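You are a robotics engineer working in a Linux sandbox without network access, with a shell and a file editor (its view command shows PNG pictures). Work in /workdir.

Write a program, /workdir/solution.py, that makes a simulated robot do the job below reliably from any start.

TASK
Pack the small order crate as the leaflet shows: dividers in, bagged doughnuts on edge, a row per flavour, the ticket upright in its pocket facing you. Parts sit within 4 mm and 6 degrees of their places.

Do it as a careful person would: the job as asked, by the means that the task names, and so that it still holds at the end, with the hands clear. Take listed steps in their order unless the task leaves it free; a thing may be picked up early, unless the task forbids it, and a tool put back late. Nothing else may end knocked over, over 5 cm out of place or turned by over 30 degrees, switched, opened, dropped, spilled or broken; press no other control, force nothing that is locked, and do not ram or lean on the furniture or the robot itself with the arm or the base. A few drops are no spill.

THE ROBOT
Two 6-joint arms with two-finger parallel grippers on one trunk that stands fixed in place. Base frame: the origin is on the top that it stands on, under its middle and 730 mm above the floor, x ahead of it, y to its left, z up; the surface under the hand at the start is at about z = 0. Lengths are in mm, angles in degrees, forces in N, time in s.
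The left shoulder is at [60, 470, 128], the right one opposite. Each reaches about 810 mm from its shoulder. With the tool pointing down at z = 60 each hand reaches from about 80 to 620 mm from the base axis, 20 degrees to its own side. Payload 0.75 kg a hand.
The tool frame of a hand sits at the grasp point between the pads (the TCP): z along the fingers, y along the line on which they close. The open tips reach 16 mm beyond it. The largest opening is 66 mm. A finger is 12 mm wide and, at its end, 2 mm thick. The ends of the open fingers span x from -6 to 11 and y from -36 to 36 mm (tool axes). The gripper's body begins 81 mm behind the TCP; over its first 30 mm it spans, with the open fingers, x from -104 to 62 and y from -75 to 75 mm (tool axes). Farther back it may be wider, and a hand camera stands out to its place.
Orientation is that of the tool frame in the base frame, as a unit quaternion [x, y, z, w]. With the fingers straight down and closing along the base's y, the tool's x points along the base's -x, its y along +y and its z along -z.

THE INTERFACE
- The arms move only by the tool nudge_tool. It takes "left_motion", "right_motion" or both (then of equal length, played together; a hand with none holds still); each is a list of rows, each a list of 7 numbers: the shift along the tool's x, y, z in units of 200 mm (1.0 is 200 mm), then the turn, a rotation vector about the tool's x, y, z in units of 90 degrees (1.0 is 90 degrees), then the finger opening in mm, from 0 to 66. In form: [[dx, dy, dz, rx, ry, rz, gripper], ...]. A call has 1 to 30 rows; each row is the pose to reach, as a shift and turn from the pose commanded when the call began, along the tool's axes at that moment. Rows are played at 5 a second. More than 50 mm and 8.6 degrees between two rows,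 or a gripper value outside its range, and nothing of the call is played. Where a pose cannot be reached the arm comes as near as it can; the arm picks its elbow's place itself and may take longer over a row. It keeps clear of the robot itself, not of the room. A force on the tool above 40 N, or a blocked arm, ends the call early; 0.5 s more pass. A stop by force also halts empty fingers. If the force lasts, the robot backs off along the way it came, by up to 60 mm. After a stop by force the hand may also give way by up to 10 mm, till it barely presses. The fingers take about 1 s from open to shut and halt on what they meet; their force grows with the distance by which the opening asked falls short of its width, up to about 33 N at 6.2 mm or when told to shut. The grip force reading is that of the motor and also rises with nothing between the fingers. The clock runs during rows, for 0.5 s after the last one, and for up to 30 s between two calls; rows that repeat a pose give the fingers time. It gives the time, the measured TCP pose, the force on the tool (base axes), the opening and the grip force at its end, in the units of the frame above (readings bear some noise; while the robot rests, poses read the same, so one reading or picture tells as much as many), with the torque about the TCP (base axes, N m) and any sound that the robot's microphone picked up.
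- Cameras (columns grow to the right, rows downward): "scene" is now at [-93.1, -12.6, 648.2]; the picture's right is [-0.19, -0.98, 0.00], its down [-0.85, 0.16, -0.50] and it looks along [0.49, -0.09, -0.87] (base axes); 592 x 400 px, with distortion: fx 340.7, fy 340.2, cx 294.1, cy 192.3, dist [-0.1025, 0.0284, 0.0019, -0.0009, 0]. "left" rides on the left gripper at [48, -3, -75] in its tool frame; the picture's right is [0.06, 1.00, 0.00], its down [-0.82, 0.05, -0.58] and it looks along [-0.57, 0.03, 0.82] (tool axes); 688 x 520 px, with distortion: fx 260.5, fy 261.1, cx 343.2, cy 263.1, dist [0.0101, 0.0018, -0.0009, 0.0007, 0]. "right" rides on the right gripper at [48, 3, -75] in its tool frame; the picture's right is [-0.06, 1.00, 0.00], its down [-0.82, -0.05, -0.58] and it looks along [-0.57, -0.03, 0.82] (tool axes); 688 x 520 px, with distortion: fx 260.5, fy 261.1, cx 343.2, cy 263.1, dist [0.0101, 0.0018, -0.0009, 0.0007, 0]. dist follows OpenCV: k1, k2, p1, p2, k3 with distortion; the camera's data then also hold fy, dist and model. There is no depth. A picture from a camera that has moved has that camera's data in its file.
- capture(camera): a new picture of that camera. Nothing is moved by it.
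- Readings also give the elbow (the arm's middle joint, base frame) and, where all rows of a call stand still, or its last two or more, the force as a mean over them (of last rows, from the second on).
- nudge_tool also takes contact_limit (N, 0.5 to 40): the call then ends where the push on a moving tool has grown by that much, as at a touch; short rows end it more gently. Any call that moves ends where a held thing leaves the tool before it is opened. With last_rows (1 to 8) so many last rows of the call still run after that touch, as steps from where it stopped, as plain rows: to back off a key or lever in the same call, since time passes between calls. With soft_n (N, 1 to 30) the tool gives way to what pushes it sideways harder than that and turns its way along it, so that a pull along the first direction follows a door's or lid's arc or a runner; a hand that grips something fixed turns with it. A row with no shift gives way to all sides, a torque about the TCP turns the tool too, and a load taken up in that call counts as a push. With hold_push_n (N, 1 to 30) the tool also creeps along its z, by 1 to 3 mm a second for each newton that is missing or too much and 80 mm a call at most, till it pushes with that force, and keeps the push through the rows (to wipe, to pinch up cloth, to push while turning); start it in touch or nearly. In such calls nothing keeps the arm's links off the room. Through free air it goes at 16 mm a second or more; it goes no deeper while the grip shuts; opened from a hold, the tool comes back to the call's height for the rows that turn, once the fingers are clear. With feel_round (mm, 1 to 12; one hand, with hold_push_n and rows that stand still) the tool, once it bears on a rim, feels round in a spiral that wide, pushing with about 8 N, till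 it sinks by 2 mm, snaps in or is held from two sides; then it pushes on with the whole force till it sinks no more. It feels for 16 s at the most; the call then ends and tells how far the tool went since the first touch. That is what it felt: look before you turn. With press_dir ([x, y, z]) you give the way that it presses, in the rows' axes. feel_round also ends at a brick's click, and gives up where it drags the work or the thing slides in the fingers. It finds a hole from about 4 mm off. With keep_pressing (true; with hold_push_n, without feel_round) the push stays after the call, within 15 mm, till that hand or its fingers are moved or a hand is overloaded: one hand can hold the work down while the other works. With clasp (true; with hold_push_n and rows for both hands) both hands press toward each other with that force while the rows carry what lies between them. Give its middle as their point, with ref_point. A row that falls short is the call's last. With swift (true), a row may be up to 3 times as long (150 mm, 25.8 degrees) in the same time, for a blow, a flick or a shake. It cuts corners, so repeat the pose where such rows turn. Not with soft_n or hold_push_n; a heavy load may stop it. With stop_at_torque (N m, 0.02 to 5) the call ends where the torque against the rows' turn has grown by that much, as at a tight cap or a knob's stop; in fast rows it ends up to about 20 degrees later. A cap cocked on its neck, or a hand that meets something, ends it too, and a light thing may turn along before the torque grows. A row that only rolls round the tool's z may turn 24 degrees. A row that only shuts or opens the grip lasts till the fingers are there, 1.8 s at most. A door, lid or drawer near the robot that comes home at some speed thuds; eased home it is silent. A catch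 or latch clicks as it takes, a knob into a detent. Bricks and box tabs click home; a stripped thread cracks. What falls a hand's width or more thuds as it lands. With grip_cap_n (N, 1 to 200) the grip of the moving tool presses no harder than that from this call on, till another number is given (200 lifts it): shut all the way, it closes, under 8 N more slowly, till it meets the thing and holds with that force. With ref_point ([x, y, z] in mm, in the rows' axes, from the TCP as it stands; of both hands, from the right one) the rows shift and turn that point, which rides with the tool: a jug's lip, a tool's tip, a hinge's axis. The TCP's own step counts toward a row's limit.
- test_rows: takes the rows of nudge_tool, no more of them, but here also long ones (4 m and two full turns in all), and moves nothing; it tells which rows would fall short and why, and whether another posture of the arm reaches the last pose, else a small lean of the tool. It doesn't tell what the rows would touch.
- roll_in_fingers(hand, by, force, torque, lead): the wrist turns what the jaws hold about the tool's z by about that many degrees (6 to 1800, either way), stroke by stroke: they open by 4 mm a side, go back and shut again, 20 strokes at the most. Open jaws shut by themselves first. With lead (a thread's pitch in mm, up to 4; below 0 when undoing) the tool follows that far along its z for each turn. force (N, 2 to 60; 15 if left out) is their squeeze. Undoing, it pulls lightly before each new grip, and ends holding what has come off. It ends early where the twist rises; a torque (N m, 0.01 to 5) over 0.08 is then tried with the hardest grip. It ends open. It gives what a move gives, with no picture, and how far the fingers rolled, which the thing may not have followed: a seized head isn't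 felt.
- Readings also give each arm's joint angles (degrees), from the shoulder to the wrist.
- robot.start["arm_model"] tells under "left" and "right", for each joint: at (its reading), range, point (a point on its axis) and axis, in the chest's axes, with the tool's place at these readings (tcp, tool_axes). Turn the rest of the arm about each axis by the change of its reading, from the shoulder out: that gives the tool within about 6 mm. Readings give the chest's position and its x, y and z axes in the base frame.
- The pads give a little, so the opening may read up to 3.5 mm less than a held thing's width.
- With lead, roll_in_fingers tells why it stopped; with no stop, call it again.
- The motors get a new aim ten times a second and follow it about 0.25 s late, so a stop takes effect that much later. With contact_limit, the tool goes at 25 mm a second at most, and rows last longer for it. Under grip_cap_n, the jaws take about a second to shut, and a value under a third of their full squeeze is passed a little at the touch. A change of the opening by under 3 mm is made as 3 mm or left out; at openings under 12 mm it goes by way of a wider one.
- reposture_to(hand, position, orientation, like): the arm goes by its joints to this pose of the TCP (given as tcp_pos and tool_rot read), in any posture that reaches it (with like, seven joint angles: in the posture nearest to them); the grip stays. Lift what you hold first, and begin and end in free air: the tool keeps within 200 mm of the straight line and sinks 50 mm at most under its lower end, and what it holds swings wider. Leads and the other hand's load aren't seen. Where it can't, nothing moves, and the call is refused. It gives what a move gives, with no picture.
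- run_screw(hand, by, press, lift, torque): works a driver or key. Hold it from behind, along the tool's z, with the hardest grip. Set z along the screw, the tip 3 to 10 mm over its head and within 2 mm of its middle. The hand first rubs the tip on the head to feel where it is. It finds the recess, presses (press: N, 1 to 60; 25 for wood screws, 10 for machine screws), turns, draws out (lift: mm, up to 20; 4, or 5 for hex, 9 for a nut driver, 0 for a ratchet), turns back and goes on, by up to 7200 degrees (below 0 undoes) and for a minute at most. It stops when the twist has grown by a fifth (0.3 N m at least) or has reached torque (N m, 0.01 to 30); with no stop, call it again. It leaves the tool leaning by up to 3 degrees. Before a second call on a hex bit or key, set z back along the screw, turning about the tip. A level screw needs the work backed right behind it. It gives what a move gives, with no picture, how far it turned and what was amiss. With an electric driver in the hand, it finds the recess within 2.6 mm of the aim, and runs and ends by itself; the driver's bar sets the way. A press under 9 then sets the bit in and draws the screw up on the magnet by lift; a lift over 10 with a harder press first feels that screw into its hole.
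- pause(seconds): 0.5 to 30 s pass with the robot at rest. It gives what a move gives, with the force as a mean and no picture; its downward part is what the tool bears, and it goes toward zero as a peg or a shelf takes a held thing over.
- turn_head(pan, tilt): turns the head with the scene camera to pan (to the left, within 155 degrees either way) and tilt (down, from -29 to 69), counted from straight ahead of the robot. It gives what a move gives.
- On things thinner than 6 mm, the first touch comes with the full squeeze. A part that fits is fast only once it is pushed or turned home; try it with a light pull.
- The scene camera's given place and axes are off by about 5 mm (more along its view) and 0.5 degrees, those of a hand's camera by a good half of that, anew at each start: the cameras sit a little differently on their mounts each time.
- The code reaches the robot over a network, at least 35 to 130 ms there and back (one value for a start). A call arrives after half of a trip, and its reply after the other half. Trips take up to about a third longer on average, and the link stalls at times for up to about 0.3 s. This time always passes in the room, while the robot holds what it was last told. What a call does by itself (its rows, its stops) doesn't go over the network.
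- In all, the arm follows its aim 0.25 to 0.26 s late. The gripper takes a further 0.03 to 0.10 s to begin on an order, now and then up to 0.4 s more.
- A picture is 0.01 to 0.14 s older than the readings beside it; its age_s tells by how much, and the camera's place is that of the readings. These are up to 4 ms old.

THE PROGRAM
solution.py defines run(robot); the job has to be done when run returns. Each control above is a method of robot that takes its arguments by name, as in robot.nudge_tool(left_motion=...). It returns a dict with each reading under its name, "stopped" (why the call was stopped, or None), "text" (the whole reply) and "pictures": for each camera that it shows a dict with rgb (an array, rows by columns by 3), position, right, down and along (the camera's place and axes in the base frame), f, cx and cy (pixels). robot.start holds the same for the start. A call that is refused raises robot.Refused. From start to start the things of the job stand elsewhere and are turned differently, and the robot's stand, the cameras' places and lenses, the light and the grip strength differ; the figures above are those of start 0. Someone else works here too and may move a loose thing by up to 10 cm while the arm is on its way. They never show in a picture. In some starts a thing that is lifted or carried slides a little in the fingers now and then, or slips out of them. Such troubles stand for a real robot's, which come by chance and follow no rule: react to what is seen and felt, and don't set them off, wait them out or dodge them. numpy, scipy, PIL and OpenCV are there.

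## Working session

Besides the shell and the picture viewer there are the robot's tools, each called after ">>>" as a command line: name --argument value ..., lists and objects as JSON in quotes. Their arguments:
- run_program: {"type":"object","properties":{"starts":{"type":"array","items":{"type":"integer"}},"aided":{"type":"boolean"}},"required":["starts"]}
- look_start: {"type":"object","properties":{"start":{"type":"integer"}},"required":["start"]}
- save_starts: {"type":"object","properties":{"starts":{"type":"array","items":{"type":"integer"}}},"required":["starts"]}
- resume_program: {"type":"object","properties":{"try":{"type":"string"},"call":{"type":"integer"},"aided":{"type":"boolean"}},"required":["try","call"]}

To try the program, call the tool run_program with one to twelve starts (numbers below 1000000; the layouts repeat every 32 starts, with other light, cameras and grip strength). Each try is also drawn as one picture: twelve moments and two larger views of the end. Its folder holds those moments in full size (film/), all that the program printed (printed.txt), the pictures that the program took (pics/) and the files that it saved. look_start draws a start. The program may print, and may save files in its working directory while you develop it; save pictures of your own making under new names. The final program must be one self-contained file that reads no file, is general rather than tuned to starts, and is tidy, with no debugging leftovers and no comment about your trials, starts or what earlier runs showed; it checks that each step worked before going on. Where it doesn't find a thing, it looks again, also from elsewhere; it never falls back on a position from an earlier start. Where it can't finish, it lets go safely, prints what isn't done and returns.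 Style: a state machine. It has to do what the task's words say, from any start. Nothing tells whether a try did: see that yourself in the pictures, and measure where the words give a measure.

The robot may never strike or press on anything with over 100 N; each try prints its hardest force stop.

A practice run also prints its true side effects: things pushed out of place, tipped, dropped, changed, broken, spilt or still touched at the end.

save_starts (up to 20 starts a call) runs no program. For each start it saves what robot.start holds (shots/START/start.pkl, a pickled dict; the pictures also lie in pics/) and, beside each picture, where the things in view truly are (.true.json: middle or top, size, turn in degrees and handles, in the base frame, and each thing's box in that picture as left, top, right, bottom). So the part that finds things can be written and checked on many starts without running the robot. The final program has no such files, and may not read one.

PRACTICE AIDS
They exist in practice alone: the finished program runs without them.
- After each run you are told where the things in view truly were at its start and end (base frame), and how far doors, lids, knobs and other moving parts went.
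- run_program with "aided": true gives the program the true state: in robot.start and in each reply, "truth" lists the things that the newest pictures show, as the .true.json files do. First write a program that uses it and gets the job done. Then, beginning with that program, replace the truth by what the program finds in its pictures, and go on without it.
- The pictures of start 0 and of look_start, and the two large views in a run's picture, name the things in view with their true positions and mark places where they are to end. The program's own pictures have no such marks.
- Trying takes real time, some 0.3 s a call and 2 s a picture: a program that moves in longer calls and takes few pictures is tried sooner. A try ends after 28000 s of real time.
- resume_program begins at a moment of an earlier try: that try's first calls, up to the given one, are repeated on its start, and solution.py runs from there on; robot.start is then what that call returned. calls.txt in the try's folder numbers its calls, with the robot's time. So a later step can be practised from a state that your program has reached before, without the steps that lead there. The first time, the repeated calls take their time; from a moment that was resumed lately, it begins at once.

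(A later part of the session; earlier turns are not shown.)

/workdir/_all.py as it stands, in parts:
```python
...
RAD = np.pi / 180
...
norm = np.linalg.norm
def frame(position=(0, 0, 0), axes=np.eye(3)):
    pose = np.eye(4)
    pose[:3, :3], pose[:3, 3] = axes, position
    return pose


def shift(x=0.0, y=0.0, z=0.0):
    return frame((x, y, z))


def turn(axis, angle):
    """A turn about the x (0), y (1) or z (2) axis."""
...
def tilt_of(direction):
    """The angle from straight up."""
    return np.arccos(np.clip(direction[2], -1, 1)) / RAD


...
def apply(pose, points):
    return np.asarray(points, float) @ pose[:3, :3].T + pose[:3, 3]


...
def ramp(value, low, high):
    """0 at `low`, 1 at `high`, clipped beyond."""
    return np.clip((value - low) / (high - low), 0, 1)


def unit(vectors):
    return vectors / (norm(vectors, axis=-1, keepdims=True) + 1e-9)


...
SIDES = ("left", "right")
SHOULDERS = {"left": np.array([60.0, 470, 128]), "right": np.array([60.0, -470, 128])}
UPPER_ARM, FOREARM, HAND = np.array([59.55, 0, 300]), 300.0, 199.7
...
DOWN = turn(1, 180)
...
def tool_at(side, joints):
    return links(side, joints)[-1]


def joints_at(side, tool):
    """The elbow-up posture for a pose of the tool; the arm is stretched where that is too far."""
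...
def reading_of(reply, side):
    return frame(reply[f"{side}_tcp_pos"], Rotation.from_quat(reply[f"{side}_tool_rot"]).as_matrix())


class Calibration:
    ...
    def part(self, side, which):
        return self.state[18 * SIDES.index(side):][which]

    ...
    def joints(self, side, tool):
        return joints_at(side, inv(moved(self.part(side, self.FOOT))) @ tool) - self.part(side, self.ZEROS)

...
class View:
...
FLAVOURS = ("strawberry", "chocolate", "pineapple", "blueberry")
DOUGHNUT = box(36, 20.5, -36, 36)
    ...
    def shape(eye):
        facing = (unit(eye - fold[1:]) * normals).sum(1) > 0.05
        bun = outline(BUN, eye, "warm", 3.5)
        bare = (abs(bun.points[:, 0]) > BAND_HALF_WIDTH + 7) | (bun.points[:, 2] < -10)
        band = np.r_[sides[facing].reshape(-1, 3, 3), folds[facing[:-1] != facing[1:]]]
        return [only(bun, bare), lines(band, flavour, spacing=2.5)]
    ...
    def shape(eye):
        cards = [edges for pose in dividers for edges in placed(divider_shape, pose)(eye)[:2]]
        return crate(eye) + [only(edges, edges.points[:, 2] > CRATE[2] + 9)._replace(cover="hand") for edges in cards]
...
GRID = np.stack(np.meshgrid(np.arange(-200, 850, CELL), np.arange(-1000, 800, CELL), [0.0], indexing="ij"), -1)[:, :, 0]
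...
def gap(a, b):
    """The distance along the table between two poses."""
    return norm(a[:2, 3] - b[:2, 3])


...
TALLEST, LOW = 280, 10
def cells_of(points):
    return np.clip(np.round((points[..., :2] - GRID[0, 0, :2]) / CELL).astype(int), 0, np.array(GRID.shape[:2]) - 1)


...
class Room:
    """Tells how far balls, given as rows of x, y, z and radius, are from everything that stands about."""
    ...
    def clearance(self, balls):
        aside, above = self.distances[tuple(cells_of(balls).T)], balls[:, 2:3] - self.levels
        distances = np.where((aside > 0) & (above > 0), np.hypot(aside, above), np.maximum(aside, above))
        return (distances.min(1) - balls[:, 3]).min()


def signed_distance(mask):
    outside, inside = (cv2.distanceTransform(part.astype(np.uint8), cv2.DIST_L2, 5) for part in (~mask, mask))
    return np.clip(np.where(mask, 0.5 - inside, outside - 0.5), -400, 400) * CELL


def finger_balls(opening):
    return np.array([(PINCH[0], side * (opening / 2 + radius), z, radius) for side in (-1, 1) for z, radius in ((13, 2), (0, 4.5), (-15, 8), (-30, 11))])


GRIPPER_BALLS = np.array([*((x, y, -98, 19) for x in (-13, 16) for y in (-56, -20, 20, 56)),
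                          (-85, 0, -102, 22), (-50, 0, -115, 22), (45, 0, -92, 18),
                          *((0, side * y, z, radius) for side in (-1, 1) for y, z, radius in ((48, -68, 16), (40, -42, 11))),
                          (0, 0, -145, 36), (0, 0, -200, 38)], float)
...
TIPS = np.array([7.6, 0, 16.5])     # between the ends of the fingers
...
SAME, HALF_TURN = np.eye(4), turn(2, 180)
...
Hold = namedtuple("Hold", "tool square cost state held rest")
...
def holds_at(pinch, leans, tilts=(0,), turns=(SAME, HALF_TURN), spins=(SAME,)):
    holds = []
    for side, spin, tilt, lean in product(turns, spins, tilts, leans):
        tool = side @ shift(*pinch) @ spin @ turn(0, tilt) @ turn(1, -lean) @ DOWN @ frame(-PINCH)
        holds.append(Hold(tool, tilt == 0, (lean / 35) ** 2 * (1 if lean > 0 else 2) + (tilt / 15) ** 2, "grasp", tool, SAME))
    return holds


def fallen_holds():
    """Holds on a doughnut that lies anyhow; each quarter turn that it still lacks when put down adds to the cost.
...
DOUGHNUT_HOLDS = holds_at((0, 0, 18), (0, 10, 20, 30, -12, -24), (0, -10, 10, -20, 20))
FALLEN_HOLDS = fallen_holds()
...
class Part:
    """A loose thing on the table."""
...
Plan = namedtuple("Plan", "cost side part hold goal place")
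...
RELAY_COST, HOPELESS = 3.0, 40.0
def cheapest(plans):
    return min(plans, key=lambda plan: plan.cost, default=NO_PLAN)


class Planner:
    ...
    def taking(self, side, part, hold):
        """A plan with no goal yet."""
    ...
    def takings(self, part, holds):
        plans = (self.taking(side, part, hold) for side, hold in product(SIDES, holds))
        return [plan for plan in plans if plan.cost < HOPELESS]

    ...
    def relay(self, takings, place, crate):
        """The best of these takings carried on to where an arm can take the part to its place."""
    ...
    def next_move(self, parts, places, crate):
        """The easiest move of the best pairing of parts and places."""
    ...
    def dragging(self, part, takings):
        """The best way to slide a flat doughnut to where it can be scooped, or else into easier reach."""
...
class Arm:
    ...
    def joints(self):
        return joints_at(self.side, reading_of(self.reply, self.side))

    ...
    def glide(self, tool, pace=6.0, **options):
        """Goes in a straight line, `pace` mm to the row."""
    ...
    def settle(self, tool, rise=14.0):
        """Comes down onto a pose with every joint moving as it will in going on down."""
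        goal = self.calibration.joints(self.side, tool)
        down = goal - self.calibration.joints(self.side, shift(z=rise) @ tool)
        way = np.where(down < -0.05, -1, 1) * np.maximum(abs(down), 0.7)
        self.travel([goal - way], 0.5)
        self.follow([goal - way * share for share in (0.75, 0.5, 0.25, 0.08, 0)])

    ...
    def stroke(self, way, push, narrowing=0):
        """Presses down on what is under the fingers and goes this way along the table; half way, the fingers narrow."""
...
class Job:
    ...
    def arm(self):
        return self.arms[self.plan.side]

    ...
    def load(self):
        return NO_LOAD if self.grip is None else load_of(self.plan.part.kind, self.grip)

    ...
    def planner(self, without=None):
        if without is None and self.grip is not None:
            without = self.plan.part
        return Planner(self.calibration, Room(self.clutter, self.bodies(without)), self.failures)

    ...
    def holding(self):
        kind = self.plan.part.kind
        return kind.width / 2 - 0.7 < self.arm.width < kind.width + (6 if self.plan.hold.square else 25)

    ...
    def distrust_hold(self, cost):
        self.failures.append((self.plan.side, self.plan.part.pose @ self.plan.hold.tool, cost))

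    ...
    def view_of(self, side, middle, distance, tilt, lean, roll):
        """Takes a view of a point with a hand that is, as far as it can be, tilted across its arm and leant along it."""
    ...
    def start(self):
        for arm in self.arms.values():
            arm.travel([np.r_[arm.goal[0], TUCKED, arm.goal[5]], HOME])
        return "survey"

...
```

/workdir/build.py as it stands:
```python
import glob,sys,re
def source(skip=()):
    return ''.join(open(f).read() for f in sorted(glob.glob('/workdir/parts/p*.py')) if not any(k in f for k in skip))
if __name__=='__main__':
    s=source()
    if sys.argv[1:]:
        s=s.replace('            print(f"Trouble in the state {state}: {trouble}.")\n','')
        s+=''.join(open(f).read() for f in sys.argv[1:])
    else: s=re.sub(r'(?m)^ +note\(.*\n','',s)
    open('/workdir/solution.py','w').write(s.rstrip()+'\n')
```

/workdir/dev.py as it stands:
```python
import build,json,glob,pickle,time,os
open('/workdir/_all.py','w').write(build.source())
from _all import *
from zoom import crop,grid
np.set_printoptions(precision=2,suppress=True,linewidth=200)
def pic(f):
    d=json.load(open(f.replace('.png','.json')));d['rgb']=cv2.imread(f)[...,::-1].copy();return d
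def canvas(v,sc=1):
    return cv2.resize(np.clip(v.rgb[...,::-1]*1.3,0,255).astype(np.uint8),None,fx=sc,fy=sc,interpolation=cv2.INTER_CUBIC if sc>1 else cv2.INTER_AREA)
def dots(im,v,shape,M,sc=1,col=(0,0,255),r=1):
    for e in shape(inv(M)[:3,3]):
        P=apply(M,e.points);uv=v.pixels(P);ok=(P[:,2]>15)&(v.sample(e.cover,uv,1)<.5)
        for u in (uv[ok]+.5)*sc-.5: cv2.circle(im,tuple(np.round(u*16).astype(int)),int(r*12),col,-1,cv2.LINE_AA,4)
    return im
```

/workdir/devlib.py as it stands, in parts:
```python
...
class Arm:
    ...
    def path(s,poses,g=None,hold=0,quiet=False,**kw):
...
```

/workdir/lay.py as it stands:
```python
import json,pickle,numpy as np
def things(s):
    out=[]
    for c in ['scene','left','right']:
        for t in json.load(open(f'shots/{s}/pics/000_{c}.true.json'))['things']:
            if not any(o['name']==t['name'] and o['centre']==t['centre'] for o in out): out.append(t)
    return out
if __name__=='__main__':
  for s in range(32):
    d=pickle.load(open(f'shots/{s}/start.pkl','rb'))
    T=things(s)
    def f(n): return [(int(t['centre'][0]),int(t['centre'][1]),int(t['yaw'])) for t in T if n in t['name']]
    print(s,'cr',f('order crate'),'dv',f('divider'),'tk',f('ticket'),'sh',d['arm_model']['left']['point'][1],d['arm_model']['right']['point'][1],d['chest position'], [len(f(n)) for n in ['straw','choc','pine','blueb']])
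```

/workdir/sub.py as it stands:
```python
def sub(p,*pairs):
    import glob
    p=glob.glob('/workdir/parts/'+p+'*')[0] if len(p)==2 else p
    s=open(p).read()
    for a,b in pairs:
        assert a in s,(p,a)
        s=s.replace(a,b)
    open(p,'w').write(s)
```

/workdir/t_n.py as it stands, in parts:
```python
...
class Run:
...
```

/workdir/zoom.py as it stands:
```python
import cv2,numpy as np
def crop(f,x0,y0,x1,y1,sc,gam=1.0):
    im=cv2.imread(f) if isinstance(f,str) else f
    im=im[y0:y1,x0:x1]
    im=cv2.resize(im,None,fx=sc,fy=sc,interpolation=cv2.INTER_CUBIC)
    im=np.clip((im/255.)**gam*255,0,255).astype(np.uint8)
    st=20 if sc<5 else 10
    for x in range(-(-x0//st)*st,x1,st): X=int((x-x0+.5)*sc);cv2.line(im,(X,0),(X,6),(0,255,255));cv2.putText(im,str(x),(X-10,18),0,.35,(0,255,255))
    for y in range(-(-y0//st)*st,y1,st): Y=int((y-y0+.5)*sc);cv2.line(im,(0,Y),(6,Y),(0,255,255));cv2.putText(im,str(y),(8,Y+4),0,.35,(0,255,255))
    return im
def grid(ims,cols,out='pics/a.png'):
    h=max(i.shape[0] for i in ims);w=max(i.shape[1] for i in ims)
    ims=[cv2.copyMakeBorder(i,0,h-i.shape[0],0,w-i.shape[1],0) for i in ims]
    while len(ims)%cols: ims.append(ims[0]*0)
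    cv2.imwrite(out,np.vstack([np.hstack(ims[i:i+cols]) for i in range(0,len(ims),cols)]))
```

>>> run_program --starts '[8]' --aided true

```text
start 8: the program ran to its end; ended at 106 s after 1504 calls; force stops 0; side effects: none; picture: runs/041_start8/film.png
truly, at the start (base frame, mm): small order crate middle [300.0, -71.0, 37.0], turned -85.0 degrees; sealed strawberry doughnut middle [453.0, -75.0, 36.0], turned 91.0 degrees; sealed strawberry doughnut middle [474.0, 364.0, 36.0], turned 104.0 degrees; sealed strawberry doughnut middle [78.0, -221.0, 36.0], turned 141.0 degrees; sealed chocolate doughnut middle [131.0, 74.0, 36.0], turned -54.0 degrees; sealed chocolate doughnut middle [275.0, 418.0, 36.0], turned 45.0 degrees; sealed chocolate doughnut middle [189.0, -374.0, 36.0], turned 149.0 degrees; sealed pineapple doughnut middle [486.0, 201.0, 36.0], turned -61.0 degrees; sealed pineapple doughnut middle [271.0, -275.0, 40.0], turned -90.0 degrees; sealed pineapple doughnut middle [328.0, -359.0, 40.0], turned -90.0 degrees; crate divider middle [372.0, -461.0, 46.0], turned -76.0 degrees; crate divider middle [382.0, -500.0, 46.0], turned -76.0 degrees; order ticket middle [262.0, 319.0, 39.0], turned -88.0 degrees; piston middle [448.0, 500.0, 62.0], turned -90.0 degrees; return spring middle [378.0, 500.0, 15.0], turned -90.0 degrees; plunger knob middle [316.0, 500.0, 15.0], turned -90.0 degrees
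truly, at the end (base frame, mm): small order crate middle [300.0, -71.0, 37.0], turned -85.0 degrees; sealed strawberry doughnut middle [453.0, -75.0, 36.0], turned 91.0 degrees; sealed strawberry doughnut middle [474.0, 364.0, 36.0], turned 104.0 degrees; sealed strawberry doughnut middle [78.0, -221.0, 36.0], turned 141.0 degrees; sealed chocolate doughnut middle [131.0, 74.0, 36.0], turned -54.0 degrees; sealed chocolate doughnut middle [275.0, 418.0, 36.0], turned 45.0 degrees; sealed chocolate doughnut middle [189.0, -374.0, 36.0], turned 149.0 degrees; sealed pineapple doughnut middle [486.0, 201.0, 36.0], turned -61.0 degrees; sealed pineapple doughnut middle [271.0, -275.0, 40.0], turned -90.0 degrees; sealed pineapple doughnut middle [328.0, -359.0, 40.0], turned -90.0 degrees; crate divider middle [372.0, -461.0, 46.0], turned -76.0 degrees; crate divider middle [382.0, -500.0, 46.0], turned -76.0 degrees; order ticket middle [262.0, 319.0, 39.0], turned -88.0 degrees; piston middle [448.0, 500.0, 62.0], turned -90.0 degrees; sealed blueberry doughnut middle [385.0, -359.0, 40.0], turned -90.0 degrees; pump barrel middle [448.0, 580.0, 38.0], turned -90.0 degrees
{'stopped': None, 'text': 'every row is in reach', 'every row is in reach': '', 'truth': [{'name': 'small order crate', 'centre': [300.0, -71.0, 37.0], 'size': [250.0, 200.0, 73.0], 'yaw': -85.0, 'tilt': 0, 'foot_top_z': [0.0, 73.0]}, {'name': 'sealed strawberry doughnut', 'centre': [453.0, -75.0, 36.0], 'size': [72.0, 41.0, 72.0], 'yaw': 91.0, 'tilt': 0, 'foot_top_z': [0.0, 72.0]}, {'name': 'sealed strawberry doughnut', 'centre': [474.0, 364.0, 36.0], 'size': [72.0, 41.0, 72.0], 'yaw': 104.0, 'tilt': 0, 'foot_top_z': [0.0, 72.0]}, {'name': 'sealed strawberry doughnut', 'centre': [78.0, -221.0, 36.0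], 'size': [72.0, 41.0, 72.0], 'yaw': 141.0, 'tilt': 0, 'foot_top_z': [0.0, 72.0]}, {'name': 'sealed chocolate doughnut', 'centre': [131.0, 74.0, 36.0], 'size': [72.0, 41.0, 72.0], 'yaw': -54.0, 'tilt': 0, 'foot_top_z': [0.0, 72.0]}, {'name': 'sealed chocolate doughnut', 'centre': [275.0, 418.0, 36.0], 'size': [72.0, 41.0, 72.0], 'yaw': 45.0, 'tilt': 0, 'foot_top_z': [0.0, 72.0]}, {'name': 'sealed chocolate doughnut', 'centre': [189.0, -374.0, 36.0], 'size': [72.0, 41.0, 72.0], 'yaw': 149.0, 'tilt': 0, 'foot_top_z': [0.0, 72.0]}, {'name': 'sealed pineapple doughnut', 'centre': [486.0, 201.0, 36.0], 'size': [72.0, 41.0, 72.0], 'yaw': -61.0, 'tilt': 0, 'foot_top_z': [0.0, 72.0]}, {'name': 'sealed pineapple doughnut', 'centre': [271.0, -275.0, 40.0], 'size': [72.0, 41.0, 72.0], 'yaw': -90.0, 'tilt': 0, 'foot_top_z': [4.0, 76.0]}, {'name': 'sealed pineapple doughnut', 'centre': [328.0, -359.0, 40.0], 'size': [72.0, 41.0, 72.0], 'yaw': -90.0, 'tilt': 0, 'foot_top_z': [4.0, 76.0]}, {'name': 'crate divider', 'centre': [372.0, -461.0, 46.0], 'size': [4.0, 185.0, 76.0], 'yaw': -76.0, 'tilt': 0, 'foot_top_z': [8.0, 84.0]}, {'name': 'crate divider', 'centre': [382.0, -500.0, 46.0], 'size': [4.0, 185.0, 76.0], 'yaw': -76.0, 'tilt': 0, 'foot_top_z': [8.0, 84.0]}, {'name': 'order ticket', 'centre': [262.0, 319.0, 39.0], 'size': [70.0, 2.0, 62.0], 'yaw': -88.0, 'tilt': 0, 'foot_top_z': [8.0, 70.0]}, {'name': 'piston', 'centre': [448.0, 500.0, 62.0], 'size': [26.0, 26.0, 115.0], 'yaw': -90.0, 'tilt': 0, 'foot_top_z': [4.0, 119.0]}, {'name': 'sealed blueberry doughnut', 'centre': [385.0, -359.0, 40.0], 'size': [72.0, 41.0, 72.0], 'yaw': -90.0, 'tilt': 0, 'foot_top_z': [4.0, 76.0]}, {'name': 'pump barrel', 'centre': [448.0, 580.0, 38.0], 'size': [38.0, 38.0, 75.0], 'yaw': -90.0, 'tilt': 0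, 'foot_top_z': [0.0, 75.0]}]} 339
```

```bash
cd /workdir && export OMP_NUM_THREADS=1 OPENBLAS_NUM_THREADS=1 && cat > t_self.py <<'E'
from dev import *
import re
D=pickle.load(open('runs/041_start8/self.pkl','rb'))
bad=np.array([any('short' in k for k in o) for j,o in D]);J=np.array([j for j,o in D])
print(Counter(re.sub(r'[\d.]+','#',o['text'])[:170] for j,o in D).most_common(5))
T=np.array([tool_at('right',j) for j in J]);S=SHOULDERS['right']
r=norm((T[:,:3,3]-S)[:,:2],axis=1);z=T[:,2,3]
for lo in range(20,300,40): print(lo,[ '%3d'%(100*bad[(z>lo)&(z<lo+40)&(r>a)&(r<a+20)].mean()) if ((z>lo)&(z<lo+40)&(r>a)&(r<a+20)).any() else '  -' for a in range(90,230,20)])
E
python t_self.py
```

```text
[('every row is in reach', 1161), ("right hand would fall short: row # (row #: the arm would meet the robot's body; short by # mm and # degrees; no clear posture reaches the last pose from here)", 127), ('right hand would fall short: row # (row #: joint # at its end (# is at the shoulder); short by # mm and # degrees; another posture of the arm reaches the last pose)', 106), ("right hand would fall short: row # (row #: the arm would meet the robot's body; short by # mm and # degrees; no clear posture reaches the last pose from here; it does wit", 76), ('right hand would fall short: row # (row #: joint # at its end (# is at the shoulder); short by # mm and # degrees; no clear posture reaches the last pose from here; it do', 11)]
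20 ['100', '100', ' 82', ' 60', ' 40', ' 22', ' 12']
60 ['100', ' 87', ' 80', ' 45', ' 17', ' 11', '  9']
100 [' 41', ' 37', ' 17', '  5', '  8', '  3', ' 13']
140 [' 18', '  0', ' 11', '  8', ' 15', '  0', ' 14']
180 ['  3', '  5', ' 12', '  4', ' 12', '  2', ' 10']
220 ['  0', '  9', '  5', ' 13', ' 20', ' 11', '  8']
260 ['  0', ' 10', ' 12', '  9', '  3', ' 12', ' 13']
```

```bash
cd /workdir && export OMP_NUM_THREADS=1 OPENBLAS_NUM_THREADS=1 && cat > t_self.py <<'E'
from dev import *
import re
from scipy.optimize import minimize
D=pickle.load(open('runs/041_start8/self.pkl','rb'))
D=[(j,o) for j,o in D if 'its end' not in o['text']]
bad=np.array(['body' in o['text'] for j,o in D]);J=np.array([j for j,o in D]);S=SHOULDERS['right']
T=np.array([tool_at('right',j) for j in J])
def best(f):
    o=np.argsort(f);e=np.cumsum(~bad[o])+(bad.sum()-np.cumsum(bad[o]));k=e.argmin();return e[k],f[o][k],np.sort(f[bad])[-4:],np.sort(f[~bad])[:3]
R=Room(np.zeros(GRID.shape[:2]),[])
print(len(bad),bad.sum())
def cyl(B,h,r):
    a=norm(B[...,:2]-S[:2],axis=-1)-r;b=B[...,2]-h
    return (np.where((a>0)&(b>0),np.hypot(a,b),np.maximum(a,b))-B[...,3]).min(1)
H=np.r_[GRIPPER_BALLS,finger_balls(66)]
for name,HH in (('body',GRIPPER_BALLS),('all',H),('axis',np.array([(0,0,z,0) for z in range(-200,1,10)]))):
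    B=np.array([np.c_[apply(t,HH[:,:3]),HH[:,3]] for t in T])
    res=[(best(np.minimum(cyl(B,h,r),cyl(B,h2,r2))),h,r,h2,r2) for h in (90,110,130,150,175,200) for r in (0,30,50,80) for h2 in (0,20,40,60,80) for r2 in (0,80,100,115,130)]
    res.sort(key=lambda a:a[0][0]);print(name,*res[:3],sep='\n  ')
B=np.array([np.c_[apply(t,GRIPPER_BALLS[:,:3]),GRIPPER_BALLS[:,3]] for t in T]);print('now',best(np.minimum(cyl(B,180,80),cyl(B,30,115))))
E
python t_self.py
```

```text
1371 208
body
  ((np.int64(41), np.float64(43.918919055035346), array([63.79, 65.53, 65.58, 72.15]), array([22.42, 25.52, 26.12])), 110, 30, 80, 80)
  ((np.int64(43), np.float64(60.18190830297037), array([79.59, 80.64, 83.85, 84.55]), array([31.77, 37.36, 40.71])), 90, 30, 60, 80)
  ((np.int64(43), np.float64(43.67505860089805), array([61.57, 63.79, 65.53, 72.15]), array([22.42, 25.52, 26.12])), 150, 0, 80, 80)
all
  ((np.int64(19), np.float64(7.832827053659887), array([11.12, 11.8 , 12.1 , 13.45]), array([-8.41, -3.4 ,  0.36])), 175, 30, 80, 115)
  ((np.int64(19), np.float64(7.832827053659887), array([11.12, 13.45, 16.61, 18.4 ]), array([-8.41, -3.4 ,  0.36])), 200, 0, 80, 115)
  ((np.int64(20), np.float64(27.431943038542485), array([30.23, 32.56, 33.91, 42.1 ]), array([11.6 , 15.33, 21.24])), 175, 0, 60, 100)
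axis
  ((np.int64(52), np.float64(44.38753447040801), array([59.58, 62.58, 69.19, 79.6 ]), array([23.97, 24.75, 26.79])), 200, 30, 60, 115)
  ((np.int64(52), np.float64(25.891537132488853), array([41.43, 44.51, 47.04, 57.74]), array([6.5 , 6.66, 8.64])), 200, 50, 80, 130)
  ((np.int64(54), np.float64(81.24233649236277), array([ 98.53, 100.42, 109.35, 119.72]), array([59.75, 59.8 , 60.63])), 175, 0, 40, 80)
now (np.int64(99), np.float64(-8.347602965110124), array([45.11, 50.46, 52.38, 53.93]), array([-40.7 , -27.93, -25.28]))
```

```bash
cd /workdir && export OMP_NUM_THREADS=1 OPENBLAS_NUM_THREADS=1 && python - <<'E'
from t_n import *
R=Run('040_start21')
for l in R.L:
    if l[0]=='call' and 174<=l[1]<=182 or l[0]=='call' and 192<=l[1]<=199:
        r=l[4]
        if 'right_tcp_pos' in r: print(l[1],l[2],np.array(r['right_tcp_pos']),joints_at('right',reading_of(r,'right')))
E
grep -h "body" runs/03*/notes.txt runs/040*/notes.txt | grep -v TROUBLE| cut -c1-60 | awk '{print $2}' | sort | uniq -c; grep -c "nudge_tool.*body" runs/03*/notes.txt runs/040*/notes.txt | grep -v ":0"
```

```text
175 nudge_tool [ 182.1 -465.6  201. ] [-25.4  -35.34 130.34  16.94 104.37 -57.25]
177 nudge_tool [ 195.  -363.8  217. ] [ 37.1  -22.61 116.96   0.98 105.26   2.71]
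179 nudge_tool [-129.7 -177.7  259. ] [122.83   1.76  82.15   0.28 101.43  82.84]
180 nudge_tool [  10.6 -401.7  185.9] [157.83 -34.78 135.55 -13.75 109.94 115.35]
181 nudge_tool [  27.  -406.5  179. ] [157.77 -37.02 138.86 -14.34 110.61 115.46]
182 reposture_to [  26.8 -406.8  178.9] [158.03 -37.08 138.89 -14.31 110.6  115.61]
192 nudge_tool [ 182.4 -464.7  201.4] [-24.83 -35.09 130.16  16.9  104.53 -57.15]
194 nudge_tool [ 192.9 -361.1  217.7] [ 38.19 -22.64 116.84   1.01 105.37   3.34]
196 nudge_tool [-132.8 -177.5  260.2] [123.24   2.08  81.52   0.26 101.63  82.64]
197 nudge_tool [  11.1 -400.8  185.7] [157.72 -34.91 135.65 -14.01 109.8  114.74]
198 nudge_tool [  27.1 -404.8  177.9] [157.78 -36.89 139.06 -14.82 110.22 114.88]
199 reposture_to [  27.2 -404.9  177.9] [157.87 -36.96 139.09 -14.83 110.23 115.07]
      4 nudge_tool
     40 test_rows
runs/031_start8/notes.txt:1
runs/038_start8/notes.txt:1
runs/040_start21/notes.txt:2
```

```bash
cd /workdir && export OMP_NUM_THREADS=1 OPENBLAS_NUM_THREADS=1 && cp -r parts parts_v3
python - <<'E'
from sub import sub
sub('p2',("JOINT_LOW = np.array([-170,","JOINT_LOW = np.array([-135,"),("JOINT_HIGH = np.array([170,","JOINT_HIGH = np.array([135,"))
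sub('p6',
('''    corner = apply(shoulder, Z * UPPER_ARM[2])
    limbs = [(shoulder[:3, 3] + corner) / 2, corner, *np.linspace(elbow[:3, 3], wrist[:3, 3], 6)[:-1]]
    hand = np.r_[GRIPPER_BALLS, load]
    return np.r_[np.c_[limbs, np.full(len(limbs), 32)], np.c_[apply(tool, hand[:, :3]), hand[:, 3]]]
''','''    forearm = np.c_[np.linspace(elbow[:3, 3], wrist[:3, 3], 6)[:-1], np.full(5, 32)]
    return np.r_[placed(shoulder, UPPER_ARM_BALLS), forearm, placed(tool, np.r_[GRIPPER_BALLS, load])]


def off_foot(side, balls):
    """How far balls are from the space round an arm's foot into which the robot lets no part of the gripper."""
    aside, above = norm(balls[:, :2] - SHOULDERS[side][:2], axis=1) - 123, balls[:, 2] - 88
    return (np.maximum(aside, above) - balls[:, 3]).min()
'''),
('''(0, 0, -145, 36), (0, 0, -200, 38)], float)
''','''(0, 0, -145, 36), (0, 0, -200, 38)], float)
UPPER_ARM_BALLS = np.array([(0, 0, 150, 32), (0, -38, 300, 38), (0, 38, 300, 38)], float)


def placed(pose, balls):
    return np.c_[apply(pose, balls[:, :3]), balls[:, 3]]
'''),
('''    The fingers cannot span one that lies flat. It is scooped, best across its narrow edges: one
    fingertip starts over its far half, the other low in front of it.
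    """
    face = turn(0, -90) @ shift(z=DOUGHNUT[-1, 1])
    scoop = face @ shift(0, 16, 7) @ turn(0, SCOOP_ROLL) @ shift(y=-33) @ DOWN
    holds = []
    for angle in (0, 90, -90, 180):
        ways = holds_at((0, 0, 14), range(-45, 46, 15), (0, -12, 12))
        ways += [Hold(side @ scoop @ spin @ frame(-TIPS), False, 3 + 6 * (abs(angle) == 90), "scoop", side @ DOWN @ spin @ shift(x=-TIPS[0]), SAME)
                 for side, spin in product((SAME, HALF_TURN), repeat=2)]
        rest = turn(1, angle)
        holds += [Hold(rest.T @ way.tool, False, way.cost + abs(angle) / 15, way.state, rest.T @ way.held, rest) for way in ways]
    for side, spin, lean in product((SAME, HALF_TURN), range(0, 360, 45), (0, 20, 35, 48)):
        tool = side @ face @ shift(z=7) @ turn(2, spin) @ turn(1, -lean) @ DOWN @ frame(-TIPS)
        holds.append(Hold(tool, False, 3 + lean / 25, "drag", tool, SAME))
    return holds


def scooped(part, hold, width):
    """The tool's pose in a scooped doughnut, which is the more askew the wider the fingers stay."""
    askew = np.interp(width, (41, 55, 58, 64), (0, 35, 35, 47)) * np.sign((part.pose @ hold.tool)[2, 1])
''','''    The fingers cannot span one that lies flat or nearly so. It is scooped, best across its narrow
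    edges: one fingertip starts over its far half, the other low in front of it.
    """
    holds = []
    for angle in (0, 90, -90, 180):
        ways = holds_at((0, 0, 14), range(-45, 46, 15), (0, -12, 12))
        for tipped, side, spin in product((0, 15, 30), (SAME, HALF_TURN), (SAME, HALF_TURN)):
            tips = side @ FACE @ shift(0, 16 - tipped / 6, 7) @ turn(0, SCOOP_ROLL + tipped) @ shift(y=-33) @ DOWN @ spin
            ways.append(Hold(tips @ frame(-TIPS), False, 3 + 6 * (abs(angle) == 90), "scoop", side @ DOWN @ spin @ shift(x=-TIPS[0]), SAME))
        rest = turn(1, angle)
        holds += [Hold(rest.T @ way.tool, False, way.cost + abs(angle) / 15, way.state, rest.T @ way.held, rest) for way in ways]
    return holds


def drag_holds():
    """The fingertips over a face of a doughnut, or over an edge, from which it is likely to topple."""
    sides = [(side @ FACE, 3) for side in (SAME, HALF_TURN)] + [(turn(1, angle) @ shift(z=DOUGHNUT[-1, 2]), 12) for angle in (0, 90, -90, 180)]
    holds = []
    for (side, cost), spin, lean in product(sides, range(0, 360, 45), (0, 20, 35, 48)):
        tool = side @ shift(z=7) @ turn(2, spin) @ turn(1, -lean) @ DOWN @ frame(-TIPS)
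        holds.append(Hold(tool, False, cost + lean / 25, "drag", tool, SAME))
    return holds


def far_side(hold):
    """Which way along the tool's y a scoop goes."""
    return -np.sign(hold.tool[1, 1] * hold.tool[1, 2])


def stroke_of(part, hold):
    """The way that a scoop goes; a doughnut that is already tipped needs less of it."""
    tipped = np.arcsin(abs(hold.tool[1, 1])) / RAD - SCOOP_ROLL
    return (32 - tipped / 2) * far_side(hold) * unit((part.pose @ hold.tool)[:3, 1] * (1, 1, 0))


def scooped(hold, width):
    """The tool's pose in a scooped doughnut, which is the more askew the wider the fingers stay."""
    askew = np.interp(width, (41, 55, 58, 64), (0, 35, 35, 47)) * far_side(hold)
'''),
('''SCOOP_ROLL = 20
''','''FACE = turn(0, -90) @ shift(z=DOUGHNUT[-1, 1])
SCOOP_ROLL = 20
'''),
('FALLEN_HOLDS = fallen_holds()\n','FALLEN_HOLDS, DRAG_HOLDS = fallen_holds(), drag_holds()\n'),
('''        if part.fallen:
            fingers = finger_balls({"grasp": 46, "scoop": 66, "drag": 20}[hold.state])
            fingers[:, :3] = np.maximum(apply(tool, fingers[:, :3]), (-np.inf, -np.inf, part.foot + 16))
            steepness = tilt_of(-tool[:3, 2])
            cost += (steepness / 40) ** 2 + (max(3 - self.room.clearance(fingers), 0) / 2) ** 2 if steepness < 55 else np.inf
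        if hold.state == "scoop" and cost < HOPELESS:
            ahead = part.pose[:3, 3] + 38 * unit(tool[:3, 2] * (1, 1, 0)) + 25 * Z
            cost += 3 * ramp(self.room.clearance(np.r_[ahead, 28][None]), 0, -25)
        return Plan(''','''        if part.fallen or hold.state == "drag":
            fingers = placed(tool, finger_balls(OPENINGS.get(hold.state, 46)))
            fingers[:, 2] = np.maximum(fingers[:, 2], part.foot + 16)
            steepness = tilt_of(-tool[:3, 2])
            cost += (steepness / 40) ** 2 + (max(3 - self.room.clearance(fingers), 0) / 2) ** 2 if steepness < 55 else np.inf
        if hold.state == "scoop" and cost < HOPELESS:
            roll = np.arcsin(far_side(hold) * tool[2, 1]) / RAD
            ahead = part.pose[:3, 3] + 38 * unit(stroke_of(part, hold)) + 25 * Z
            cost += ((roll - SCOOP_ROLL) / 9) ** 2 + 3 * ramp(self.room.clearance(np.r_[ahead, 28][None]), 0, -25)
        if gap(tool, frame(SHOULDERS[side])) < 220 and cost < HOPELESS:
            read = tool_at(side, self.calibration.joints(side, tool))
            gripper = np.r_[GRIPPER_BALLS, finger_balls(OPENINGS.get(hold.state, part.kind.opening))]
            cost += HOPELESS * ramp(off_foot(side, placed(read, gripper)), 6, -16) ** 2
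        return Plan('''),
('''NO_LOAD = np.zeros((0, 4))
''','''OPENINGS = {"scoop": 66, "drag": 20}
NO_LOAD = np.zeros((0, 4))
'''),
('''return cheapest(self.taking(side, stop, hold) for hold in FALLEN_HOLDS if hold.state == "grasp")''','''return cheapest(self.taking(side, stop, hold) for hold in FALLEN_HOLDS if hold.state == "grasp")'''),
('''    def dragging(self, part, takings):
        """The best way to slide a flat doughnut to where it can be scooped, or else into easier reach."""
        first = cheapest(takings)
        space = signed_distance(self.room.heights > part.foot + LOW + 2)
        rim = apply(part.pose, [(33 * x, 0, 33 * z) for x, z in product((-1, -0.5, 0, 0.5, 1), repeat=2)])
        least = min(space[tuple(cells_of(rim).T)].min() - 2, 4)
        scoops, plans = [hold for hold in FALLEN_HOLDS if hold.state == "scoop"], []
        for angle in range(0, 360 * (first.cost < HOPELESS), 30):
''','''    def dragging(self, part, lifts):
        """The best way to slide a doughnut to where it can be taken, or else into easier reach, if that beats these takings."""
        first, bound = cheapest(self.takings(part, DRAG_HOLDS)), cheapest(lifts).cost
        space = signed_distance(self.room.heights > part.foot + LOW + 2)
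        rim = apply(part.pose, list(product(np.linspace(-33, 33, 5), (-16, 16), np.linspace(-33, 33, 5))))
        least = min(space[tuple(cells_of(rim).T)].min() - 2, 4)
        holds = [hold for hold in (FALLEN_HOLDS if part.fallen else DOUGHNUT_HOLDS) if (part.pose @ hold.tool)[2, 2] < -0.9]
        plans = []
        for angle in range(0, 360 * (first.cost < min(bound, HOPELESS)), 30):
'''),
('self.takings(Part(part.kind, goal), scoops)','self.takings(Part(part.kind, goal), holds)'),
('''                plans.append(first._replace(cost=cost, goal=goal))
        return cheapest(plans)
''','''                plans.append(first._replace(cost=cost, goal=goal))
        return cheapest(plan for plan in plans if plan.cost < bound)
'''),
('''        takings = self.takings(part, FALLEN_HOLDS)
        lifts = [plan for plan in takings if plan.hold.state != "drag"]
        drag = self.dragging(part, [plan for plan in takings if plan.hold.state == "drag"])
        return drag if drag.cost < cheapest(lifts).cost else self.relay(lifts, place, crate)
''','''        lifts = self.takings(part, FALLEN_HOLDS)
        drag = self.dragging(part, lifts)
        return drag if drag.side else self.relay(lifts, place, crate)

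    def freeing(self, part):
        """The best way to get a standing doughnut out of a corner."""
        return self.dragging(part, self.takings(part, DOUGHNUT_HOLDS))
'''))
sub('p8',
('''        """Takes a view of a point with a hand that is, as far as it can be, tilted across its arm and leant along it."""''',
'''        """Takes a view of a point with a hand that is, as far as it can be, tilted across its arm and leant along it.

        Close to the arm's foot the hand is turned round, to look back at the point from farther out.
        """'''),
('''        poses = [(((leant - lean) / 30) ** 2 + 3 * (1 - share), base @ turn(0, tilt * share) @ turn(1, -leant) @ DOWN @ turn(2, roll) @ shift(25, 0, -distance))
                 for leant in range(-20, 65, 5) for share in (1, 0.5, 0)]
''','''        turns = [(0, turn(2, roll) @ shift(x=25)), *((4, turn(2, angle) @ shift(x=100)) for angle in (-150, -100, 100, 150))]
        poses = [(cost + ((leant - lean) / 30) ** 2 + 3 * (1 - share), base @ turn(0, tilt * share) @ turn(1, -leant) @ DOWN @ turned @ shift(z=-distance))
                 for cost, turned in turns for leant in range(-20, 65, 5) for share in (1, 0.5, 0)]
'''),
('''            move = self.planner().next_move(standing_parts, places, crate)
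            return move if move.cost < HOPELESS else plan
''','''            move = self.planner().next_move(standing_parts, places, crate)
            if move.cost > 6 * RELAY_COST and kind.name in FLAVOURS:
                move = cheapest([move, *(self.planner(part).freeing(part) for part in standing_parts)])
            return move if move.cost < HOPELESS else plan
'''),
('''        views = [self.view_of(side, near, 170, tilt, lean, 0) for''','''        views = [self.view_of(side, near, 170, tilt, lean, (0, 30, -30)[self.troubles % 3]) for'''),
('''        self.distrust_hold(4)
        arm.settle(frame((30''','''        arm.settle(frame((30'''),
('''        self.failures.pop()
''',''),
('''        arm.opening = 66
        arm.glide(shift(z=35)''','''        arm.opening = OPENINGS[hold.state]
        arm.glide(shift(z=35)'''),
('''        arm.opening = 20
''','''        arm.opening = OPENINGS[hold.state]
'''),
('''arm.stroke(32 * unit(start[:3, 2] * (1, 1, 0)), 4, 4)''','arm.stroke(stroke_of(part, hold), 4, 4)'),
('scooped(part, hold, arm.width)','scooped(hold, arm.width)'),
('scooped(part, self.plan.hold, arm.width)','scooped(self.plan.hold, arm.width)'),
('"""Slides a flat doughnut along with the fingertips."""','"""Slides a doughnut along with the fingertips."""'),
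('''            dropped = self.grip is not None and not self.holding()
''','''            dropped = self.grip is not None and not self.holding()
            if self.grip is None:
                self.distrust_hold(4)
'''))
E
cat t_mov.py
```

```text
from t_plan import *
def setup(seed):
    rnd=np.random.default_rng(seed);s=seed%32
    C,B,T=W[s];P=[]
    for t in T:
        n=t['name'];k=[k for k in KINDS if k+' doughnut' in n or n.endswith(k)]
        if k and k[0]=='crate': crate=standing(*t['centre'][:2],0,t['yaw'])@shift(y=-3.5)
        elif k and k[0] in FLAVOURS: P.append(Part(KINDS[k[0]],standing(*t['centre'],t['yaw'])))
    D=[p for p in P if p.kind.name!='blueberry'];part=D[rnd.integers(len(D))];P.remove(part)
    P=[p for p in P if p.kind.name=='blueberry' or FLAVOURS.index(p.kind.name)>FLAVOURS.index(part.kind.name) or p.kind is part.kind and rnd.random()<.5]
    bodies=B+[(q,p.pose) for p in P for q in p.kind.pieces]+[(q,crate) for q in CRATE_PIECES]
    room=Room(C,bodies);lie=STABLE_LIES[rnd.choice([2,3])]
    for _ in range(300):
        a=rnd.uniform(0,360);xy=apply(part.pose@turn(2,a),(rnd.uniform(40,110),0,0))[:2]
        pose=standing(*xy,0,yaw_of(part.pose)+rnd.normal(0,15))@lie
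        h=room.heights[footprint(DOUGHNUT,pose)].max()
        if h<=20 and not covers(KINDS['crate'].body,crate,pose): break
    else: return None
    pose[2,3]=-apply(lie,DOUGHNUT)[:,2].min()+h*.6
    part.pose=pose
    return part,room,crate
def trial(seed):
    w=setup(seed)
    if not w: return '%d none'%seed
    part,room,crate=w;t0=time.time();o='%3d %s '%(seed,part.pose[:3,3].round())
    for _ in range(4):
        plan=Planner(Calibration({}),room,[]).righting(part,next(q for q in PLACES if q.kind is part.kind),crate)
        if plan.side is None or plan.cost>HOPELESS: o+=' NONE';break
        o+=' | %s %s %.1f rest%d steep %.0f -> %s'%(plan.side[0],plan.hold.state,plan.cost,plan.hold.rest[2,2].round(),tilt_of(-(part.pose@plan.hold.tool)[:3,2]),plan.goal[:2,3].round())
        part.pose=plan.goal
        if not part.fallen: break
    return o+' %.0fs'%(time.time()-t0)
if __name__=='__main__':
    with Pool(2) as p: L=p.map(trial,range(int(sys.argv[1]),int(sys.argv[2])) if len(sys.argv)==3 else map(int,sys.argv[2:]),1)
    import re
    easy=[l for l in L if re.fullmatch(r'[^|]*\| . scoop [3-6]\.\d rest1 [^|]*',l)]
    print(len(easy),'easy of',len(L));print('\n'.join(l for l in L if l not in easy))
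```

```bash
cd /workdir && export OMP_NUM_THREADS=1 OPENBLAS_NUM_THREADS=1 && tail -3 t_plan.py && time python t_plan.py $(seq 0 31) | cut -c1-200
```

```text
W=[(C,[(globals()[k],p) for k,p in B],T) for C,B,T in pickle.load(open('world.pkl','rb'))]
if __name__=='__main__':
    with Pool(2) as p: print('\n'.join(p.map(one,list(map(int,sys.argv[1:])) or range(32))))
 0* | r0 r0 | l0 l0 r0 | l10 l-12 r20 | r0 l30 r30(7)@119,-338 | l25 2s
 1* | r0 r0 | l0 r10 l-12 | l0 l0 r0 | r0 l20 r-24 | l10 1s
 2 | r0 r0 | l0 l0 l10 | r0 l-12 l20 | r0 r0 l30 | l35 2s
 3* | r0 r0 | r0 l10 l20 | r20 l30 r20t>(10)@141,-345 r0 | r0 r0 r0 | l45 3s
 4* | r0 r0 | r0 r0 l10 | r0 r0 r0 | r0 r0 l0> r20 | l40 2s
 5* | r0 r0 | l0 l0 r-12 | r0 l0 l10 | r0 r0 l30 | l15 1s
 6 | r0 r0 | l0 r0 l10 | r0 r10 l-12 | r0 r10 l0> r0 | l40 2s
 7 | r0 r0 | l0 l0 r20 | r0 l20 l30 | r0 r0 l0> r0 | l35 2s
 8 | r0 r0 | l0 r0 r10 | r0 l10 r30 | r0 r0 l30 | l25 1s
 9* | r0 r0 | l0 r0 l0 | r10 r0 r0t>(10)@157,-355 r0 | r0 r-24 l0> r-12 | l30 2s
10* | r0 r0 | l0 l0 r10 | l0 l0 r30 | r0 l20 r10t> r0 | l10 2s
11 | r0 r0 | l0 r0 l10 | r0 l10 l20 | r0 r0 l30 | l30 1s
12 | r0 r0 | l0 l0 r10 | l0 r10 l30 | r0 r10 l20 | l15 2s
13 | r0 r0 | l0 r0 l-12 | r0 r0 l-24(10)@467,111 | r0 r0 l0> r10 | l40 3s
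14* | r0 r0 | l0 l0 r10 | l0 l0 r30 | r0 l20 r10 | l10 2s
15 | r0 r0 | r0 l10 r10 | r0 l-12 l20 | r10 r10 l30 | l35 2s
16 | r0 r0 | l0 l0 r10 | l10 l10 r10t>(3) l20 | r0 r10 l30 | l25 2s
17* | r0 r0 | l0 l0 l0 | l0 r0 l10t>(17)@49,328 l10 | r0 l20 r30(6)@80,-327 | l15 2s
18* | r0 r0 | r0 r0 r-12 | r0 r0 l0> r10 | r0 r20 r30 | r35 3s
19 | r0 r0 | l0 r0 l10 | r0 r0 l-12 | r0 r10 l30 | l35 1s
20* | r0 r0 | l0 l0 r0 | r0 l10 l10 | r0 r0 l30 | l20(14)@174,348 1s
21* | r0 r0 | l0 l0 r-24 | l0 r0 l0t>(3) l0 | r0 r0 l20 | l10 1s
22 | r0 r0 | l0 r0 l10 | r0 r0 l20 | r0 r0 l0> r0 | l30 2s
23* | r0 r0 | r0 r0 r0t> r0 | r0 r0 r20 | r0 r0 r10t>(14)@199,-515 r0 | r40 3s
24* | r0 r0 | l0 l0 r-12 | l0 l0 r0 | r0 l20 r0 | l10 1s
25 | r0 r0 | l0 l0 r0 | r0 l10 l-12 | r0 r0 l30 | l30 1s
26 | r0 r0 | l0 r0 l10 | l20 l20 r20 | r0 r30 l0> r0 | l35(7)@211,354 2s
27* | r0 r0 | l0 l0 r0 | l10 l-12 r-12 | r0 r0 r30 | l20 1s
28 | r0 r0 | r0 r0 r-12 | r0 l0> r20 l0> r20 | r0 r0 r0t>(30)@102,-335 r0 | r30 3s
29 | r0 r0 | l0 r0 l10t>(11)@129,338 l10 | r0 r0 l-12 | r0 r0 l30 | l35 2s
30 | r0 r0 | r0 l10 l10 | r0 l30 l30 | r0 r0 r30 | l40 1s
31* | r0 r0 | l0 l0 r0 | r0 l10 l-12 | r0 r0 r0 | l25 1s
real	0m31.996s
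user	0m49.550s
sys	0m0.443s
```

```bash
cd /workdir && export OMP_NUM_THREADS=1 OPENBLAS_NUM_THREADS=1 && time python t_mov.py 0 96 | cut -c1-220
```

```text
80 easy of 96
 12 [ 179. -286.   32.]  | r drag 9.0 rest1 steep 20 -> [ 248. -246.] | r scoop 5.2 rest1 steep 20 -> [ 520. -370.] 1s
 23 [ 447. -233.   27.]  | r drag 7.2 rest1 steep 0 -> [ 395. -263.] | r scoop 6.1 rest1 steep 20 -> [160.  20.] 2s
 24 [251. 461.  27.]  | l drag 7.9 rest1 steep 0 -> [251. 361.] | l scoop 4.9 rest1 steep 20 -> [520. 320.] 1s
 31 [437. 182.  32.]  | l scoop 8.0 rest1 steep 20 -> [  70. -100.] 1s
 33 [ -27. -280.   21.]  | r scoop 8.7 rest1 steep 20 -> [  10. -190.] 1s
 40 [ 238. -415.   32.]  | r drag 6.6 rest1 steep 0 -> [ 255. -425.] | r scoop 5.1 rest1 steep 20 -> [ 550. -400.] 1s
 41 [ 178. -258.   21.]  | r scoop 7.7 rest1 steep 20 -> [ 100. -250.] 1s
 52 [  61. -276.   21.]  | r drag 8.4 rest1 steep 0 -> [  61. -176.] | r scoop 4.7 rest1 steep 20 -> [  70. -220.] 6s
 58 [432. 152.  32.]  | l drag 6.6 rest1 steep 0 -> [452. 152.] | l scoop 5.0 rest1 steep 20 -> [490. 320.] 1s
 63 [424. 149.  32.]  | l scoop 9.4 rest1 steep 20 -> [  70. -100.] 1s
 66 [ 519. -303.   27.]  | r drag 7.7 rest1 steep 0 -> [ 485. -323.] | r scoop 4.8 rest1 steep 20 -> [ 550. -400.] 2s
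 71 [ 205. -331.   27.]  | r drag 7.2 rest1 steep 0 -> [ 205. -291.] | r scoop 4.7 rest1 steep 20 -> [  70. -160.] 2s
 78 [581. 250.  27.]  | l drag 8.1 rest1 steep 0 -> [511. 290.] | l scoop 6.6 rest1 steep 20 -> [100.  80.] 2s
 86 [ 281. -394.   32.]  | r drag 6.6 rest1 steep 0 -> [ 271. -411.] | r scoop 4.5 rest1 steep 20 -> [ 100. -220.] 2s
 93 [ 230. -356.   27.]  | r drag 7.2 rest1 steep 0 -> [ 250. -322.] | r scoop 5.2 rest1 steep 20 -> [  70. -190.] 2s
 95 [414. 151.  32.]  | l scoop 8.7 rest1 steep 20 -> [  70. -100.] 1s
real	1m13.536s
user	2m4.424s
sys	0m0.511s
```

```bash
cd /workdir && export OMP_NUM_THREADS=1 OPENBLAS_NUM_THREADS=1 && ls runs | grep -E "start(0|3|9|17|28|29)$" | tr '\n' ' '; echo; python - <<'E'
from t_n import *
import re
# all accepted low poses near a foot in earlier runs: the model's off_foot there
out=[]
for d in sorted(glob.glob('runs/0[1-4]*')):
    if not os.path.exists(d+'/log.pkl'): continue
    try: L=pickle.load(open(d+'/log.pkl','rb'))
    except Exception: continue
    best=(99,)
    for l in L:
        if l[0]=='call' and len(l)>4 and l[2]=='nudge_tool':
            r=l[4]
            for s in SIDES:
                T=reading_of(r,s)
                if gap(T,frame(SHOULDERS[s]))<220:
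                    c=off_foot(s,placed(T,np.r_[GRIPPER_BALLS,finger_balls(r[s+'_grip_width'])]))
                    if c<best[0]: best=(c,s,l[1],T[:3,3].round(),r[s+'_grip_width'],round(tilt_of(-T[:3,2])))
    if best[0]<25: print(d,best)
E
grep -h "plan.*\(10[0-9]\.[0-9] -33\|12[0-9]\.[0-9] 33\|1[12][0-9]\.[0-9] -33\|4[0-9]\.[0-9] 32\|1[34][0-9]\.[0-9] -34\|15[0-9]\.[0-9] -35\)" runs/*start{0,3,9,17,28,29}/notes.txt | cut -c1-170 | head -20
```

```text
008_start17 012_start0 012_start3 013_start0 013_start3 014_start3 015_start0 016_start9 034_start28 034_start29 039_start28 039_start29 
runs/013_start1 (np.float64(17.773541044048955), 'left', 317, array([ 49., 312.,  68.]), 40.7, 4)
runs/013_start3 (np.float64(-8.912207563276397), 'right', 261, array([ 148., -348.,   81.]), 55.8, 15)
runs/015_start0 (np.float64(-8.218836280679355), 'right', 341, array([ 108., -330.,   63.]), 55.9, 10)
runs/015_start1 (np.float64(24.02847068354089), 'left', 190, array([ 47., 311., 103.]), 40.7, 11)
runs/016_start18 (np.float64(-1.9002384001941834), 'right', 468, array([ 146., -335.,   68.]), 55.8, 2)
runs/016_start9 (np.float64(13.80072753481015), 'right', 243, array([ 150., -344.,  118.]), 55.9, 31)
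runs/017_start2 (np.float64(-3.4073887251927033), 'left', 77, array([169., 344.,  76.]), 65.8, 2)
runs/018_start2 (np.float64(2.405023071957743), 'left', 62, array([141., 305.,  37.]), 36.0, 2)
runs/022_start2 (np.float64(-0.9451968989269517), 'right', 132, array([ 197., -367.,   56.]), 0.0, 1)
runs/025_start2 (np.float64(17.565895189159903), 'left', 48, array([254., 378.,  43.]), 41.8, 31)
runs/026_start15 (np.float64(0.38824977418684625), 'left', 193, array([145., 344.,  65.]), 55.7, 12)
runs/026_start4 (np.float64(16.85629617152054), 'right', 247, array([ 135., -316.,   65.]), 55.6, 2)
runs/028_start48 (np.float64(-6.284112022268289), 'right', 256, array([ 220., -462.,   65.]), 55.7, 10)
runs/029_start16 (np.float64(-5.994163199101649), 'right', 341, array([ 221., -465.,   66.]), 55.4, 19)
runs/029_start8 (np.float64(1.017401904518806), 'right', 273, array([ 189., -372.,   69.]), 55.6, 21)
runs/034_start20 (np.float64(7.739018720094123), 'left', 687, array([173., 352.,  70.]), 21.7, 16)
runs/034_start26 (np.float64(1.1706512240821212), 'left', 373, array([206., 369.,  65.]), 21.8, 32)
runs/034_start29 (np.float64(-9.694464148892365), 'left', 192, array([128., 332.,  64.]), 55.8, 21)
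runs/034_start30 (np.float64(11.292834927554907), 'right', 176, array([ 203., -363.,   70.]), 55.8, 3)
runs/035_start8 (np.float64(-3.6081621791421696), 'right', 510, array([ 193., -378.,   66.]), 55.6, 14)
runs/039_start22 (np.float64(20.073925555045278), 'left', 174, array([150., 325.,  40.]), 62.0, 21)
runs/039_start28 (np.float64(-8.73954735882586), 'right', 365, array([ 101., -319.,   68.]), 55.9, 32)
runs/039_start29 (np.float64(-9.786851812578732), 'left', 148, array([128., 332.,  66.]), 55.8, 22)
runs/039_start30 (np.float64(16.91011937503876), 'left', 119, array([154., 341.,  67.]), 57.1, 11)
runs/040_start21 (np.float64(23.20005170226233), 'right', 161, array([ 169., -361.,   75.]), 3.5, 19)
[331] plan pineapple [ 117.5 -336.9] right lean -12 True cost 0.5 the middle pineapple doughnut true-err [ 1.7  0.8  0.  -0.3] tilt 0
[166] plan chocolate [ 146.5 -347.1] right lean 0 True cost 0.0 the near chocolate doughnut true-err [-5.9  0.4  0.  -1.7] tilt 0
[190] plan chocolate [ 148.2 -345.8] right lean 10 True cost 0.1 the far chocolate doughnut true-err [-7.1 -1.4  0.  -7. ] tilt 0
[250] plan chocolate [ 148.8 -346.7] right lean -12 True cost 0.2 the far chocolate doughnut true-err [-7.9 -0.7  0.  -3.7] tilt 0
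[310] plan chocolate [ 149.8 -345. ] right lean 0 True cost 0.0 the far chocolate doughnut true-err [ 8.4  2.5  0.  -4.5] tilt 0
[370] plan chocolate [ 148.6 -346.5] right lean 20 True cost 0.3 the far chocolate doughnut true-err [-7.7 -0.8  0.  -2.8] tilt 0
[479] plan chocolate [ 148.9 -346.3] right lean 30 True cost 0.7 the far chocolate doughnut true-err [-7.9 -1.1  0.  -2.5] tilt 0
[356] plan pineapple [ 103.9 -338.9] right lean 30 False grasp rest 1 cost 1.6 [  40. -160.] true-err [-2.9  3.2  0.  -6.1] tilt 0grep: runs/*start17/notes.txt: No such file or directory
```

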